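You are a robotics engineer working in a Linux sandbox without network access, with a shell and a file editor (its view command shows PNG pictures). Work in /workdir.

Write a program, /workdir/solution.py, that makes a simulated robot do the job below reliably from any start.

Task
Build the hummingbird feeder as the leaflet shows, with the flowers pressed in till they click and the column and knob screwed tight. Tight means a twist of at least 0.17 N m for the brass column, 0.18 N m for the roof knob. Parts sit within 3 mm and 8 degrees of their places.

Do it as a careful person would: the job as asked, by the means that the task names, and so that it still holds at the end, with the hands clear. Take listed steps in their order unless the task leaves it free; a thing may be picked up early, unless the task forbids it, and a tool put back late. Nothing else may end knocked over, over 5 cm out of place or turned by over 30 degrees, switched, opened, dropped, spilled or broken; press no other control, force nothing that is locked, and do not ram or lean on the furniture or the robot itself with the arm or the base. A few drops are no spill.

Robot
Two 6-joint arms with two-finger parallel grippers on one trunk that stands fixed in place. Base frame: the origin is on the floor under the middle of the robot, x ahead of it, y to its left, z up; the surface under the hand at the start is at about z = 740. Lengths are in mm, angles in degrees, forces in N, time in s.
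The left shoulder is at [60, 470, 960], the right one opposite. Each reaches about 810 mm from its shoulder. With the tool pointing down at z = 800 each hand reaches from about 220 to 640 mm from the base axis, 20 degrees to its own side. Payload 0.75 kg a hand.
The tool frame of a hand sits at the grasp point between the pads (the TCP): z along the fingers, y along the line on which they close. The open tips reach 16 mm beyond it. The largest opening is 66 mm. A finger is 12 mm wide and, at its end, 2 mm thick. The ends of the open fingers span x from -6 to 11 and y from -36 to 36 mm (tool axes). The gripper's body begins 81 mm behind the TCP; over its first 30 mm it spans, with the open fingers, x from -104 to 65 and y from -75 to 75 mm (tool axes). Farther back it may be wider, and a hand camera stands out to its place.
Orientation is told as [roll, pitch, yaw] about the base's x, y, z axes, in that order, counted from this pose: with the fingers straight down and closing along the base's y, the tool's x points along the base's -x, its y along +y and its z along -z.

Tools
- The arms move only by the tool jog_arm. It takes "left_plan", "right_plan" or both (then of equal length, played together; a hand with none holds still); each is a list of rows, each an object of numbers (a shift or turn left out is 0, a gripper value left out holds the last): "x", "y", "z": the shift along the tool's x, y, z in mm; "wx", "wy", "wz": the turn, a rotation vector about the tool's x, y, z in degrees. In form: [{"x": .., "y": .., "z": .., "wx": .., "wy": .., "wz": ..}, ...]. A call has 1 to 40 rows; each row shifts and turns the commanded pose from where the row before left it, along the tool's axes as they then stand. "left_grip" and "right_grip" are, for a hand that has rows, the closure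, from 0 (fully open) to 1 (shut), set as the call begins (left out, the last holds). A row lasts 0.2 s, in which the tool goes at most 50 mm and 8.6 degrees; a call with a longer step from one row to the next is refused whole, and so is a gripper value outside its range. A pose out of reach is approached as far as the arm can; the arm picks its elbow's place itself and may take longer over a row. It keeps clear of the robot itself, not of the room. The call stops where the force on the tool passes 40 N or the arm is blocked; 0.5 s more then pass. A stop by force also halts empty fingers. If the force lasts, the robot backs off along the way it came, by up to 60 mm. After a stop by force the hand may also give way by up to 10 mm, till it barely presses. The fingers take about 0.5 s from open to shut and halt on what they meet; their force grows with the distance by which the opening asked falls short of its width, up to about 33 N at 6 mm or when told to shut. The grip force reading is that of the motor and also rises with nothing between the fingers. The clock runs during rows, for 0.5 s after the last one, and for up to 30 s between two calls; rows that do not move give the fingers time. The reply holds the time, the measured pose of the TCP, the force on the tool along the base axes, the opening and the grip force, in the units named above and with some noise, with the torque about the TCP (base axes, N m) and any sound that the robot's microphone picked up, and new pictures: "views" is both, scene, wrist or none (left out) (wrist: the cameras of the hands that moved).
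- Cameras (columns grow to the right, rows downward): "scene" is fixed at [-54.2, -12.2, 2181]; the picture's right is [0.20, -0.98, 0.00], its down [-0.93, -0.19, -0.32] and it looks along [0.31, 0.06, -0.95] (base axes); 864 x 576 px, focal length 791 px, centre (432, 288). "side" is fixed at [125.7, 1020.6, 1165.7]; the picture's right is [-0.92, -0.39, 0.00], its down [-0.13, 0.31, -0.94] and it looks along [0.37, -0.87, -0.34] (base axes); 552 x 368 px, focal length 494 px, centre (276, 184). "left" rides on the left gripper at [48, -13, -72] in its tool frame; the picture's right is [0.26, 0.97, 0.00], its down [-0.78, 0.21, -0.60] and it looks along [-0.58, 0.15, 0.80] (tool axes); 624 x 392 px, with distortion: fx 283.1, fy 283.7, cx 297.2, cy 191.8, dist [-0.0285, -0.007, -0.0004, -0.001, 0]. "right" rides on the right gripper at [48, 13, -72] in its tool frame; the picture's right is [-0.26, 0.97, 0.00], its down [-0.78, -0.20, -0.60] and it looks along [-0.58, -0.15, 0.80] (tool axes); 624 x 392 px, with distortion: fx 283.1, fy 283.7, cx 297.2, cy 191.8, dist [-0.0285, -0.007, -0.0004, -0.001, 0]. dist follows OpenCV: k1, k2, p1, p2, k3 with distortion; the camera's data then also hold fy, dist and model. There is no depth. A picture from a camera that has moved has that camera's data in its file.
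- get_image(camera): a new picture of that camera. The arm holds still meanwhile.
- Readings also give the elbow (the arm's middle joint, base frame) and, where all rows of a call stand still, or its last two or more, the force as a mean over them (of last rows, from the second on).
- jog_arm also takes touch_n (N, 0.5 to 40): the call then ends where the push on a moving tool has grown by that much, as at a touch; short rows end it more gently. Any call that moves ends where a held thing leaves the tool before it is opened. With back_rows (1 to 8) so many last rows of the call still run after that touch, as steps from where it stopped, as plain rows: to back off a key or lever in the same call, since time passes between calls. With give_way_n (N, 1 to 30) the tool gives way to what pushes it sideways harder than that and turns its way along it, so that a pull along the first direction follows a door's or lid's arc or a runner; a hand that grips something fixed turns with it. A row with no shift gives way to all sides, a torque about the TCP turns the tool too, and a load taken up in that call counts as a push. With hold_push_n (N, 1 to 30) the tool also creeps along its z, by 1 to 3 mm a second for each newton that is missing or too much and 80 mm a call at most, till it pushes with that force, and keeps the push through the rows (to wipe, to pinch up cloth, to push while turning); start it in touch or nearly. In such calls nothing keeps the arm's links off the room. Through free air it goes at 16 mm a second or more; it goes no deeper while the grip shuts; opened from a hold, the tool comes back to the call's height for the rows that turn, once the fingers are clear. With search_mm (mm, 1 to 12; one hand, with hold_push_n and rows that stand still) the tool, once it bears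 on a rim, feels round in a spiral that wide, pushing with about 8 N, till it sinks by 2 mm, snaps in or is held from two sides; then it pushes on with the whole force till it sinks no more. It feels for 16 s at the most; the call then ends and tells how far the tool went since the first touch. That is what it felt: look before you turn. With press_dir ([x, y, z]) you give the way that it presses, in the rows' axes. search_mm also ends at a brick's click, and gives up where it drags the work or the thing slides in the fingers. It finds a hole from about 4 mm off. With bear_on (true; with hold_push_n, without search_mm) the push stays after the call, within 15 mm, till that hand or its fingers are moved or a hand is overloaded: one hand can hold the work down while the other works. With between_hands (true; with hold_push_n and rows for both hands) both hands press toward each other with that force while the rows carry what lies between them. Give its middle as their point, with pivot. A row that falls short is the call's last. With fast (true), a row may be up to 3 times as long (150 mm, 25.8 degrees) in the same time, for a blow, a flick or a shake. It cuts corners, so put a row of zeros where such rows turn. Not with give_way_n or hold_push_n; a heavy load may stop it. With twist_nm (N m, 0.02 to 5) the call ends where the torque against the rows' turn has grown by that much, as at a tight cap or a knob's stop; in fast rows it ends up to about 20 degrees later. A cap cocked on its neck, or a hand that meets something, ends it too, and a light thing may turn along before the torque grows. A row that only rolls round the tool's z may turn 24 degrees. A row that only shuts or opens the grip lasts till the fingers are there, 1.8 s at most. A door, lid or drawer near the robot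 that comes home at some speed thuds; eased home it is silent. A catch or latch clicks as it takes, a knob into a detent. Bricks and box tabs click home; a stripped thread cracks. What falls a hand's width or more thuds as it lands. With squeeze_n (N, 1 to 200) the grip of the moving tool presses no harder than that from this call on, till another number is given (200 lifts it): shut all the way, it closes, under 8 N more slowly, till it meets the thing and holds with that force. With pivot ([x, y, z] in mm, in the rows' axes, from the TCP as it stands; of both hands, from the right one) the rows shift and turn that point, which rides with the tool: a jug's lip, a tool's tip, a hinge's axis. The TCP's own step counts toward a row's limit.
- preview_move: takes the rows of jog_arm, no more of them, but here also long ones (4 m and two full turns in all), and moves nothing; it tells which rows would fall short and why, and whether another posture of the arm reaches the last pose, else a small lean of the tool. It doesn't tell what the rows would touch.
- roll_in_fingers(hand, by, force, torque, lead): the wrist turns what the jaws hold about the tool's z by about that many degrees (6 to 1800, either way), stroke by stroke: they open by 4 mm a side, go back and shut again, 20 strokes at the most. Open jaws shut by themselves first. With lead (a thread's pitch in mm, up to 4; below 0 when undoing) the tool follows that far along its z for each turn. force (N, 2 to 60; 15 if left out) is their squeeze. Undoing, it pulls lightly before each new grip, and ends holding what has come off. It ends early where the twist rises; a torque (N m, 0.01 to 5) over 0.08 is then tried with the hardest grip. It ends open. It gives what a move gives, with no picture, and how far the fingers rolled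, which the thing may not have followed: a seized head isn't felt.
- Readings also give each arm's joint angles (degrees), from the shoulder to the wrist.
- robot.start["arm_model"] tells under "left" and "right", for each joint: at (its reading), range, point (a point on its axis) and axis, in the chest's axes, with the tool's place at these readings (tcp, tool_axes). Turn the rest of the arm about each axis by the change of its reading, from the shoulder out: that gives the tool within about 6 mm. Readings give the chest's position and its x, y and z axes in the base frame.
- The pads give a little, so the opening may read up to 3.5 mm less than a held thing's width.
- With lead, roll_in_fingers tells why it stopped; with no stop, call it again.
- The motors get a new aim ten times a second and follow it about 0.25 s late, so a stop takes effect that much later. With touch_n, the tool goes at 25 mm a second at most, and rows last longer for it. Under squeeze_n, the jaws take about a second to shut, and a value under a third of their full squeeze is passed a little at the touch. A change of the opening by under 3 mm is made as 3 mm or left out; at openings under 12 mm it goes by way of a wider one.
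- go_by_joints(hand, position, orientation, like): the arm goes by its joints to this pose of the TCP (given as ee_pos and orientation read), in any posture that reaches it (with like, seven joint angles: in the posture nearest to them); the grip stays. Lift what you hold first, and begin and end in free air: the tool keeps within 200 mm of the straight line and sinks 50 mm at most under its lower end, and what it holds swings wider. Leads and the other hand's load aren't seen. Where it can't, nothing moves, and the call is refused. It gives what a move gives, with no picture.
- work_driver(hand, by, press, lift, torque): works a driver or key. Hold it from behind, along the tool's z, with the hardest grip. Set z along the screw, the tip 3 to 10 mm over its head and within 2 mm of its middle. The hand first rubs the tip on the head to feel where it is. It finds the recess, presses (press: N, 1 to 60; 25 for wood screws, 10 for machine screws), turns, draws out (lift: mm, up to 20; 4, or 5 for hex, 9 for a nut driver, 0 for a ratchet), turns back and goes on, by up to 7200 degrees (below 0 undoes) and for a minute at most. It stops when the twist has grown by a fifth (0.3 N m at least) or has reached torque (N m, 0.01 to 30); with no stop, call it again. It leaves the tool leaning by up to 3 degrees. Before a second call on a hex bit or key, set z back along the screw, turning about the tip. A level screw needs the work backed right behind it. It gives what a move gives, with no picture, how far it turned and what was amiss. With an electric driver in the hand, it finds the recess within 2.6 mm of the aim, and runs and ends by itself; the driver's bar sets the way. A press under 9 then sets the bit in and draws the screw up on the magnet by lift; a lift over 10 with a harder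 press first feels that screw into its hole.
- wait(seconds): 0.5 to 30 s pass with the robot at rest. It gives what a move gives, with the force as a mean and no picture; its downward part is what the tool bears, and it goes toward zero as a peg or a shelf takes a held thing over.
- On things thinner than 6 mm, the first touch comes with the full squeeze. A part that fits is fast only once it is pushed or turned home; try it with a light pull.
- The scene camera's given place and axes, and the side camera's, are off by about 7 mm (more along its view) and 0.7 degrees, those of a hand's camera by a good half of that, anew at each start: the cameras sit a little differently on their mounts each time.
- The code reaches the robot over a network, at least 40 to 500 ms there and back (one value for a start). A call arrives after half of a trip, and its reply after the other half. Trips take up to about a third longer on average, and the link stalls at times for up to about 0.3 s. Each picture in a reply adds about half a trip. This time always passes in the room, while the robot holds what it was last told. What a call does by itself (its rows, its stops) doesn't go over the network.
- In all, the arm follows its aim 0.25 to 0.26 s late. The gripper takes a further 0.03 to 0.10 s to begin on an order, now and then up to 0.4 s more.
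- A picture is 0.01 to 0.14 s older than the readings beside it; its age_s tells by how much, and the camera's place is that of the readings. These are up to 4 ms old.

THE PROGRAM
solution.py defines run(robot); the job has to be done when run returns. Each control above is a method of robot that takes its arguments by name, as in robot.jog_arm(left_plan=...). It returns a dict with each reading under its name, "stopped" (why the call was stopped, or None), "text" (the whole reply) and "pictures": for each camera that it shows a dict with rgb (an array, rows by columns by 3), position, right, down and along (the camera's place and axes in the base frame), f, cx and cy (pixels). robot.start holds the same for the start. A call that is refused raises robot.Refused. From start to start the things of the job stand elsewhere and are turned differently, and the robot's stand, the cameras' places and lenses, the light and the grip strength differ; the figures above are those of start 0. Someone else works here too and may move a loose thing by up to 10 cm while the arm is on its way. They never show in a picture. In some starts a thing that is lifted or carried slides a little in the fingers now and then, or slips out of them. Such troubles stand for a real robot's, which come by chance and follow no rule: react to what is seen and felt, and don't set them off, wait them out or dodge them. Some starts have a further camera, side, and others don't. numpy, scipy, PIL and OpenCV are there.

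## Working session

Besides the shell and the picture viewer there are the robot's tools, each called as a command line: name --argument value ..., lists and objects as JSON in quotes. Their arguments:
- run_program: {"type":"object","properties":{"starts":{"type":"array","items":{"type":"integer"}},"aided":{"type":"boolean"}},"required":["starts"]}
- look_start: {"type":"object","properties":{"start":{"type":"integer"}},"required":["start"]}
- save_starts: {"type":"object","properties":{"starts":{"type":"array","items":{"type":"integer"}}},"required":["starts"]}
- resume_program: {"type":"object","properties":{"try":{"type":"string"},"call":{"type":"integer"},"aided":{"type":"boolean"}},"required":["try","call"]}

Start 0 reads:
clock: 0.0
left_ee_pos: [332.9, 121.1, 1011.2]
left_orientation: [0.5, 0.4, -0.1]
left_wrist_force: [0.2, 0.5, 0.4]
left_moment: [-0.01, 0.0, -0.01]
left_width: 65.9
left_finger_force: 0.1
left_joint angles: [52.0, 17.3, 0.0, 76.2, 0.0, 87.3, 51.9]
left_elbow: [150.1, 354.9, 1229.0]
right_ee_pos: [332.1, -123.3, 1010.4]
right_orientation: [-0.5, 0.3, 0.0]
right_wrist_force: [-0.3, 0.4, 0.3]
right_moment: [-0.01, -0.01, 0.01]
right_width: 65.9
right_finger_force: 0.0
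right_joint angles: [51.9, 16.8, 0.0, 77.0, 0.0, 86.9, 51.8]
right_elbow: [149.0, -356.9, 1230.1]
chest position: [-0.1, 0.2, 960.2]
chest axes: [[1.0, 0.0, 0.0], [0.0, 1.0, 0.0], [0.0, 0.0, 1.0]]
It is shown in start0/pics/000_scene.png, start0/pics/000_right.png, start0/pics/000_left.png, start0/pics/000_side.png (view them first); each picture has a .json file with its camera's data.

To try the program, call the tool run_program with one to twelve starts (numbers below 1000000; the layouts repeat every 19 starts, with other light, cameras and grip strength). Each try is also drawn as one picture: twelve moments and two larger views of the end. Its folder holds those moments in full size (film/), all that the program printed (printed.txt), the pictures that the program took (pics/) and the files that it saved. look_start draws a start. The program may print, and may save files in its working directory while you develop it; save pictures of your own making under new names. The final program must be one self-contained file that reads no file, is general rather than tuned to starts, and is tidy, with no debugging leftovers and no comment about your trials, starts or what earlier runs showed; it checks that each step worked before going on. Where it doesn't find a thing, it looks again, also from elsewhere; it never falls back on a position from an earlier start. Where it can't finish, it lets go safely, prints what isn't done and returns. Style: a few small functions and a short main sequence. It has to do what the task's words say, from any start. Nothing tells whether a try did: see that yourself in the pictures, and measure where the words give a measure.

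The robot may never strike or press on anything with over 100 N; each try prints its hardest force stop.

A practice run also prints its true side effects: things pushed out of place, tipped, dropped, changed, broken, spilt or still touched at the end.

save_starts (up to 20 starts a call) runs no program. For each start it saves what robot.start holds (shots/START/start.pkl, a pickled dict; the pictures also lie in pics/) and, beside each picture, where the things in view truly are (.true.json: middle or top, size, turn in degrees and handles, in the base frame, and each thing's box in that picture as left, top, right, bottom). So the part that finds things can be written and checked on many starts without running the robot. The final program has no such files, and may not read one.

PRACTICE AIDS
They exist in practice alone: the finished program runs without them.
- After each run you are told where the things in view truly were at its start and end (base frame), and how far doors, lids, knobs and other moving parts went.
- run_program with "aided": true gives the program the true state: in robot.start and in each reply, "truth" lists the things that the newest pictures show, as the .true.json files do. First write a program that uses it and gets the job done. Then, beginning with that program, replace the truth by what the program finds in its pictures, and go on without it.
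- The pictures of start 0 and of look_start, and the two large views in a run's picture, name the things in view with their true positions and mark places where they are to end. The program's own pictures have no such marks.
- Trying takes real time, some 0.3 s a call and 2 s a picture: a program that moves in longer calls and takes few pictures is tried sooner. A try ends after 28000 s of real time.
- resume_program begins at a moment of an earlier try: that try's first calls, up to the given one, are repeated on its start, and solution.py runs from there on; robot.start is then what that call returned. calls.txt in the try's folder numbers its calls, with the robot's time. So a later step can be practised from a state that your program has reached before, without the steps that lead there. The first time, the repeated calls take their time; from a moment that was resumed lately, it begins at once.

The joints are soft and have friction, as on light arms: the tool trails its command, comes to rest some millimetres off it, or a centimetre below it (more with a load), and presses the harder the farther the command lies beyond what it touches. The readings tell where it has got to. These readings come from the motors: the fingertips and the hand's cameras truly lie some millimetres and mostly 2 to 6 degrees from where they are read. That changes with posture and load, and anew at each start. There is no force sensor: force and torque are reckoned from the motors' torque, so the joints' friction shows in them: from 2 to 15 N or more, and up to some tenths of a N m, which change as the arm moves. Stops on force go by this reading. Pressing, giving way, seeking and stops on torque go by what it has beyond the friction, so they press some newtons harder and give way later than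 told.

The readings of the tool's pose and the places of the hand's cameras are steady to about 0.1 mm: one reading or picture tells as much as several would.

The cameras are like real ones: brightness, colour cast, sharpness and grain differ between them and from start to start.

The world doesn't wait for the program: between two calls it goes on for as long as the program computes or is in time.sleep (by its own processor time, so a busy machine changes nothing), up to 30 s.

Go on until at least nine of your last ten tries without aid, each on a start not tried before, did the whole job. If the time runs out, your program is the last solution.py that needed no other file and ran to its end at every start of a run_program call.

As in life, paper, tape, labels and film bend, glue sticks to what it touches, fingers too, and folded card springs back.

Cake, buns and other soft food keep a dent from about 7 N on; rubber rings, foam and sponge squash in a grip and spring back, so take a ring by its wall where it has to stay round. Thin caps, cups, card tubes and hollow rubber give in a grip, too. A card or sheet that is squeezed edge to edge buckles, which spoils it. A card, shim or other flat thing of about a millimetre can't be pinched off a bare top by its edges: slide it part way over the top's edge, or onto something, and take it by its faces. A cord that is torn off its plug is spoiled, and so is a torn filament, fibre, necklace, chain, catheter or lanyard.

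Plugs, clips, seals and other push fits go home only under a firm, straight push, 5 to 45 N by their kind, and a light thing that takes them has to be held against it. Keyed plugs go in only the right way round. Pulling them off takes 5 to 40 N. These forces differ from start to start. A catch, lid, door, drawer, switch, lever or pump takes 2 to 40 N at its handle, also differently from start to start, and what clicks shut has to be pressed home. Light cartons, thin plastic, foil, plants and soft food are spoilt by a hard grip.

```bash
cd /workdir; ls -laR . | head -50; cat start0/pics/*.json; nproc; python3 -c "import cv2, scipy, numpy; print(cv2.__version__, scipy.__version__, numpy.__version__)"; pip list 2>/dev/null
```

```text
.:
total 16
drwxr-xr-x  4 agent agent 4096 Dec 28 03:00 .
drwxr-xr-x 22 root  root  4096 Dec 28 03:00 ..
drwxr-xr-x  2 agent agent 4096 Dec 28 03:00 pics
drwxr-xr-x  3 agent agent 4096 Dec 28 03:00 start0

./pics:
total 8
drwxr-xr-x 2 agent agent 4096 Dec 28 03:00 .
drwxr-xr-x 4 agent agent 4096 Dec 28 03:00 ..

./start0:
total 12
drwxr-xr-x 3 agent agent 4096 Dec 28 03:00 .
drwxr-xr-x 4 agent agent 4096 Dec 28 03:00 ..
drwxr-xr-x 2 agent agent 4096 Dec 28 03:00 pics

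./start0/pics:
total 1788
drwxr-xr-x 2 agent agent   4096 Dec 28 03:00 .
drwxr-xr-x 3 agent agent   4096 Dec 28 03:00 ..
-rw-r--r-- 1 agent agent    272 Jan  1  1970 000_left.json
-rw-r--r-- 1 agent agent 337694 Jan  1  1970 000_left.png
-rw-r--r-- 1 agent agent    278 Jan  1  1970 000_right.json
-rw-r--r-- 1 agent agent 350401 Jan  1  1970 000_right.png
-rw-r--r-- 1 agent agent    196 Jan  1  1970 000_scene.json
-rw-r--r-- 1 agent agent 734162 Jan  1  1970 000_scene.png
-rw-r--r-- 1 agent agent    198 Jan  1  1970 000_side.json
-rw-r--r-- 1 agent agent 375803 Jan  1  1970 000_side.png
{"position": [285.7, 108.4, 1084.2], "right": [-0.253, 0.9673, 0.011], "down": [0.7806, 0.1974, 0.593], "along": [0.5716, 0.1587, -0.8051], "f": 283.1, "cx": 297.2, "cy": 191.8, "fy": 283.7, "dist": [-0.0285, -0.007, -0.0004, -0.001, 0], "model": "radial", "age_s": 0.029}{"position": [284.9, -109.9, 1082.2], "right": [0.2574, 0.9663, -0.0107], "down": [0.7788, -0.2009, 0.5943], "along": [0.5722, -0.1612, -0.8041], "f": 283.1, "cx": 297.2, "cy": 191.8, "fy": 283.7, "dist": [-0.0285, -0.007, -0.0004, -0.001, 0], "model": "radial", "age_s": 0.041}{"position": [-54.2, -12.2, 2181.0], "right": [0.1962, -0.9806, 0.0], "down": [-0.9288, -0.1858, -0.3205], "along": [0.3143, 0.0629, -0.9473], "f": 791.3, "cx": 432.0, "cy": 288.0, "age_s": 0.074}{"position": [125.7, 1020.6, 1165.7], "right": [-0.9203, -0.3913, 0.0], "down": [-0.1333, 0.3136, -0.9402], "along": [0.3679, -0.8652, -0.3407], "f": 494.0, "cx": 276.0, "cy": 184.0, "age_s": 0.105}2
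4.12.0 1.16.1 2.3.5
```

View /workdir/start0/pics/000_scene.png

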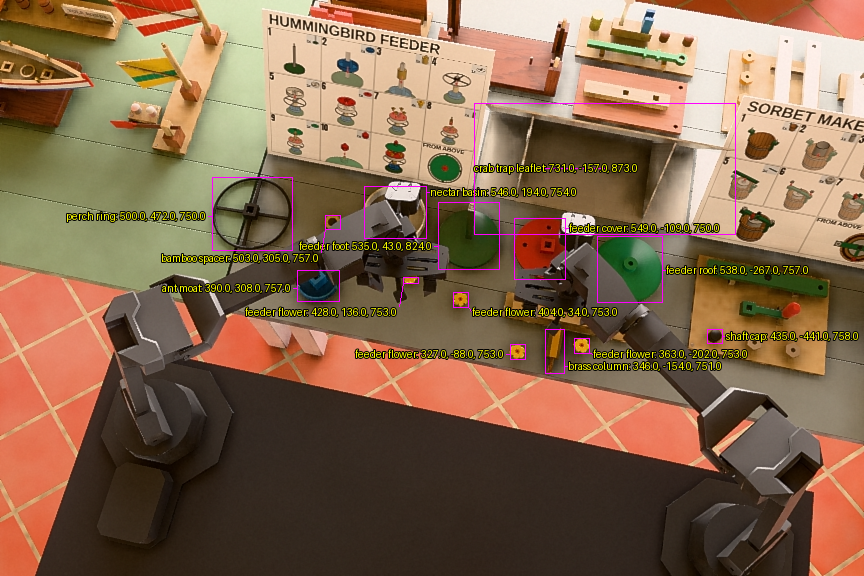

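View /workdir/start0/pics/000_right.png

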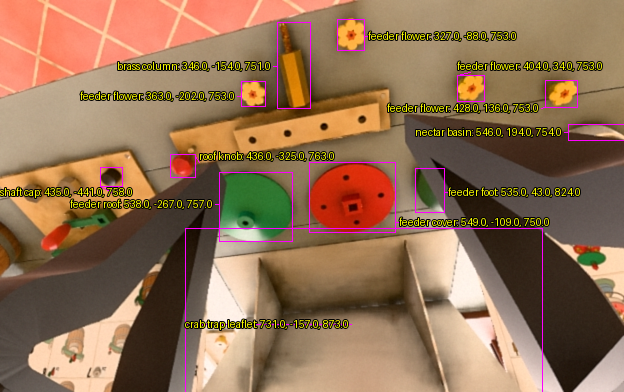

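View /workdir/start0/pics/000_left.png

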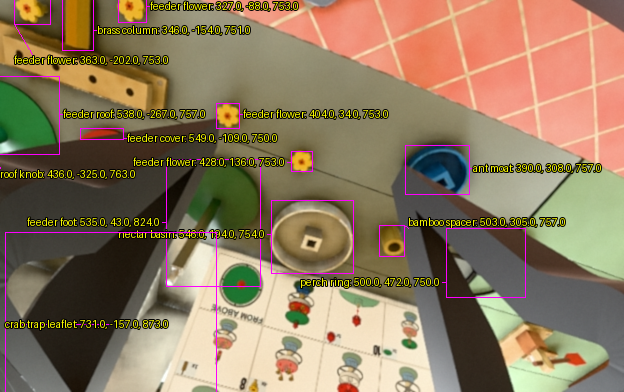

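View /workdir/start0/pics/000_side.png

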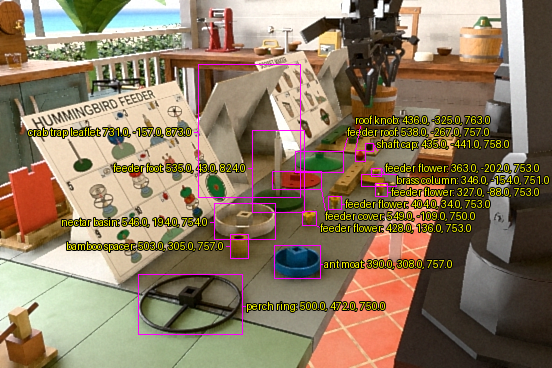

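save_starts --starts '[0,1,2,3,4,5,6,7,8,9,10,11,12,13,14,15,16,17,18]'

```text
shots/0: start.pkl, pics/000_scene.true.json, pics/000_right.true.json, pics/000_left.true.json, pics/000_side.true.json
shots/1: start.pkl, pics/000_scene.true.json, pics/000_right.true.json, pics/000_left.true.json, pics/000_side.true.json
shots/2: start.pkl, pics/000_scene.true.json, pics/000_right.true.json, pics/000_left.true.json, pics/000_side.true.json
shots/3: start.pkl, pics/000_scene.true.json, pics/000_right.true.json, pics/000_left.true.json, pics/000_side.true.json
shots/4: start.pkl, pics/000_scene.true.json, pics/000_right.true.json, pics/000_left.true.json, pics/000_side.true.json
shots/5: start.pkl, pics/000_scene.true.json, pics/000_right.true.json, pics/000_left.true.json, pics/000_side.true.json
shots/6: start.pkl, pics/000_scene.true.json, pics/000_right.true.json, pics/000_left.true.json, pics/000_side.true.json
shots/7: start.pkl, pics/000_scene.true.json, pics/000_right.true.json, pics/000_left.true.json, pics/000_side.true.json
shots/8: start.pkl, pics/000_scene.true.json, pics/000_right.true.json, pics/000_left.true.json, pics/000_side.true.json
shots/9: start.pkl, pics/000_scene.true.json, pics/000_right.true.json, pics/000_left.true.json, pics/000_side.true.json
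shots/10: start.pkl, pics/000_scene.true.json, pics/000_right.true.json, pics/000_left.true.json, pics/000_side.true.json
shots/11: start.pkl, pics/000_scene.true.json, pics/000_right.true.json, pics/000_left.true.json, pics/000_side.true.json
shots/12: start.pkl, pics/000_scene.true.json, pics/000_right.true.json, pics/000_left.true.json, pics/000_side.true.json
shots/13: start.pkl, pics/000_scene.true.json, pics/000_right.true.json, pics/000_left.true.json, pics/000_side.true.json
shots/14: start.pkl, pics/000_scene.true.json, pics/000_right.true.json, pics/000_left.true.json, pics/000_side.true.json
shots/15: start.pkl, pics/000_scene.true.json, pics/000_right.true.json, pics/000_left.true.json, pics/000_side.true.json
shots/16: start.pkl, pics/000_scene.true.json, pics/000_right.true.json, pics/000_left.true.json, pics/000_side.true.json
shots/17: start.pkl, pics/000_scene.true.json, pics/000_right.true.json, pics/000_left.true.json, pics/000_side.true.json
shots/18: start.pkl, pics/000_scene.true.json, pics/000_right.true.json, pics/000_left.true.json, pics/000_side.true.json
```

```bash
cd /workdir; ls -R shots | head -40; cat shots/0/pics/*scene*.true.json
```

```text
shots:
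0
1
10
11
12
13
14
15
16
17
18
2
3
4
5
6
7
8
9

shots/0:
pics
start.pkl

shots/0/pics:
000_left.json
000_left.png
000_left.true.json
000_right.json
000_right.png
000_right.true.json
000_scene.json
000_scene.png
000_scene.true.json
000_side.json
000_side.png
000_side.true.json

shots/1:
{"time_s": 0.0, "things": [{"name": "feeder foot", "centre": [535.0, 43.0, 824.0], "size": [120.0, 120.0, 169.0], "yaw": -90.0, "tilt": 0, "foot_top_z": [740.0, 909.0], "box": [438, 202, 499, 269]}, {"name": "ant moat", "centre": [390.0, 308.0, 757.0], "size": [80.0, 80.0, 34.0], "yaw": -125.0, "tilt": 0, "foot_top_z": [740.0, 774.0], "box": [297, 270, 339, 301]}, {"name": "bamboo spacer", "centre": [503.0, 305.0, 757.0], "size": [30.0, 30.0, 34.0], "yaw": 70.0, "tilt": 0, "foot_top_z": [740.0, 774.0], "box": [325, 215, 340, 229]}, {"name": "perch ring", "centre": [500.0, 472.0, 750.0], "size": [156.0, 156.0, 20.0], "yaw": 92.0, "tilt": 0, "foot_top_z": [740.0, 760.0], "box": [212, 177, 292, 250]}, {"name": "nectar basin", "centre": [546.0, 194.0, 754.0], "size": [122.0, 122.0, 28.0], "yaw": -86.0, "tilt": 0, "foot_top_z": [740.0, 768.0], "box": [364, 186, 426, 238]}, {"name": "feeder cover", "centre": [549.0, -109.0, 750.0], "size": [126.0, 126.0, 20.0], "yaw": -86.0, "tilt": 0, "foot_top_z": [740.0, 760.0], "box": [514, 218, 565, 279]}, {"name": "feeder roof", "centre": [538.0, -267.0, 757.0], "size": [136.0, 136.0, 34.0], "yaw": -90.0, "tilt": 0, "foot_top_z": [740.0, 774.0], "box": [597, 236, 662, 302]}, {"name": "feeder flower", "centre": [363.0, -202.0, 753.0], "size": [28.0, 28.0, 27.0], "yaw": 90.0, "tilt": 0, "foot_top_z": [740.0, 767.0], "box": [574, 338, 589, 353]}, {"name": "feeder flower", "centre": [428.0, 136.0, 753.0], "size": [28.0, 28.0, 27.0], "yaw": 38.0, "tilt": 0, "foot_top_z":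 [740.0, 767.0], "box": [403, 277, 418, 283]}, {"name": "feeder flower", "centre": [327.0, -88.0, 753.0], "size": [28.0, 28.0, 27.0], "yaw": -63.0, "tilt": 0, "foot_top_z": [740.0, 767.0], "box": [510, 344, 525, 359]}, {"name": "feeder flower", "centre": [404.0, 34.0, 753.0], "size": [28.0, 28.0, 27.0], "yaw": -102.0, "tilt": 0, "foot_top_z": [740.0, 767.0], "box": [453, 292, 468, 307]}, {"name": "brass column", "centre": [346.0, -154.0, 751.0], "size": [25.0, 25.0, 84.0], "yaw": -180.0, "tilt": 93, "foot_top_z": [737.0, 766.0], "box": [545, 329, 564, 373]}, {"name": "roof knob", "centre": [436.0, -325.0, 763.0], "size": [29.0, 29.0, 30.0], "yaw": 165.0, "tilt": 0, "foot_top_z": [748.0, 778.0]}, {"name": "shaft cap", "centre": [435.0, -441.0, 758.0], "size": [22.0, 22.0, 20.0], "yaw": -90.0, "tilt": 0, "foot_top_z": [748.0, 768.0], "box": [707, 329, 722, 343]}, {"name": "crab trap leaflet", "centre": [731.0, -157.0, 873.0], "size": [420.0, 193.0, 265.0], "yaw": 90.0, "tilt": 0, "foot_top_z": [740.0, 1005.0], "box": [474, 103, 735, 234]}]}
```

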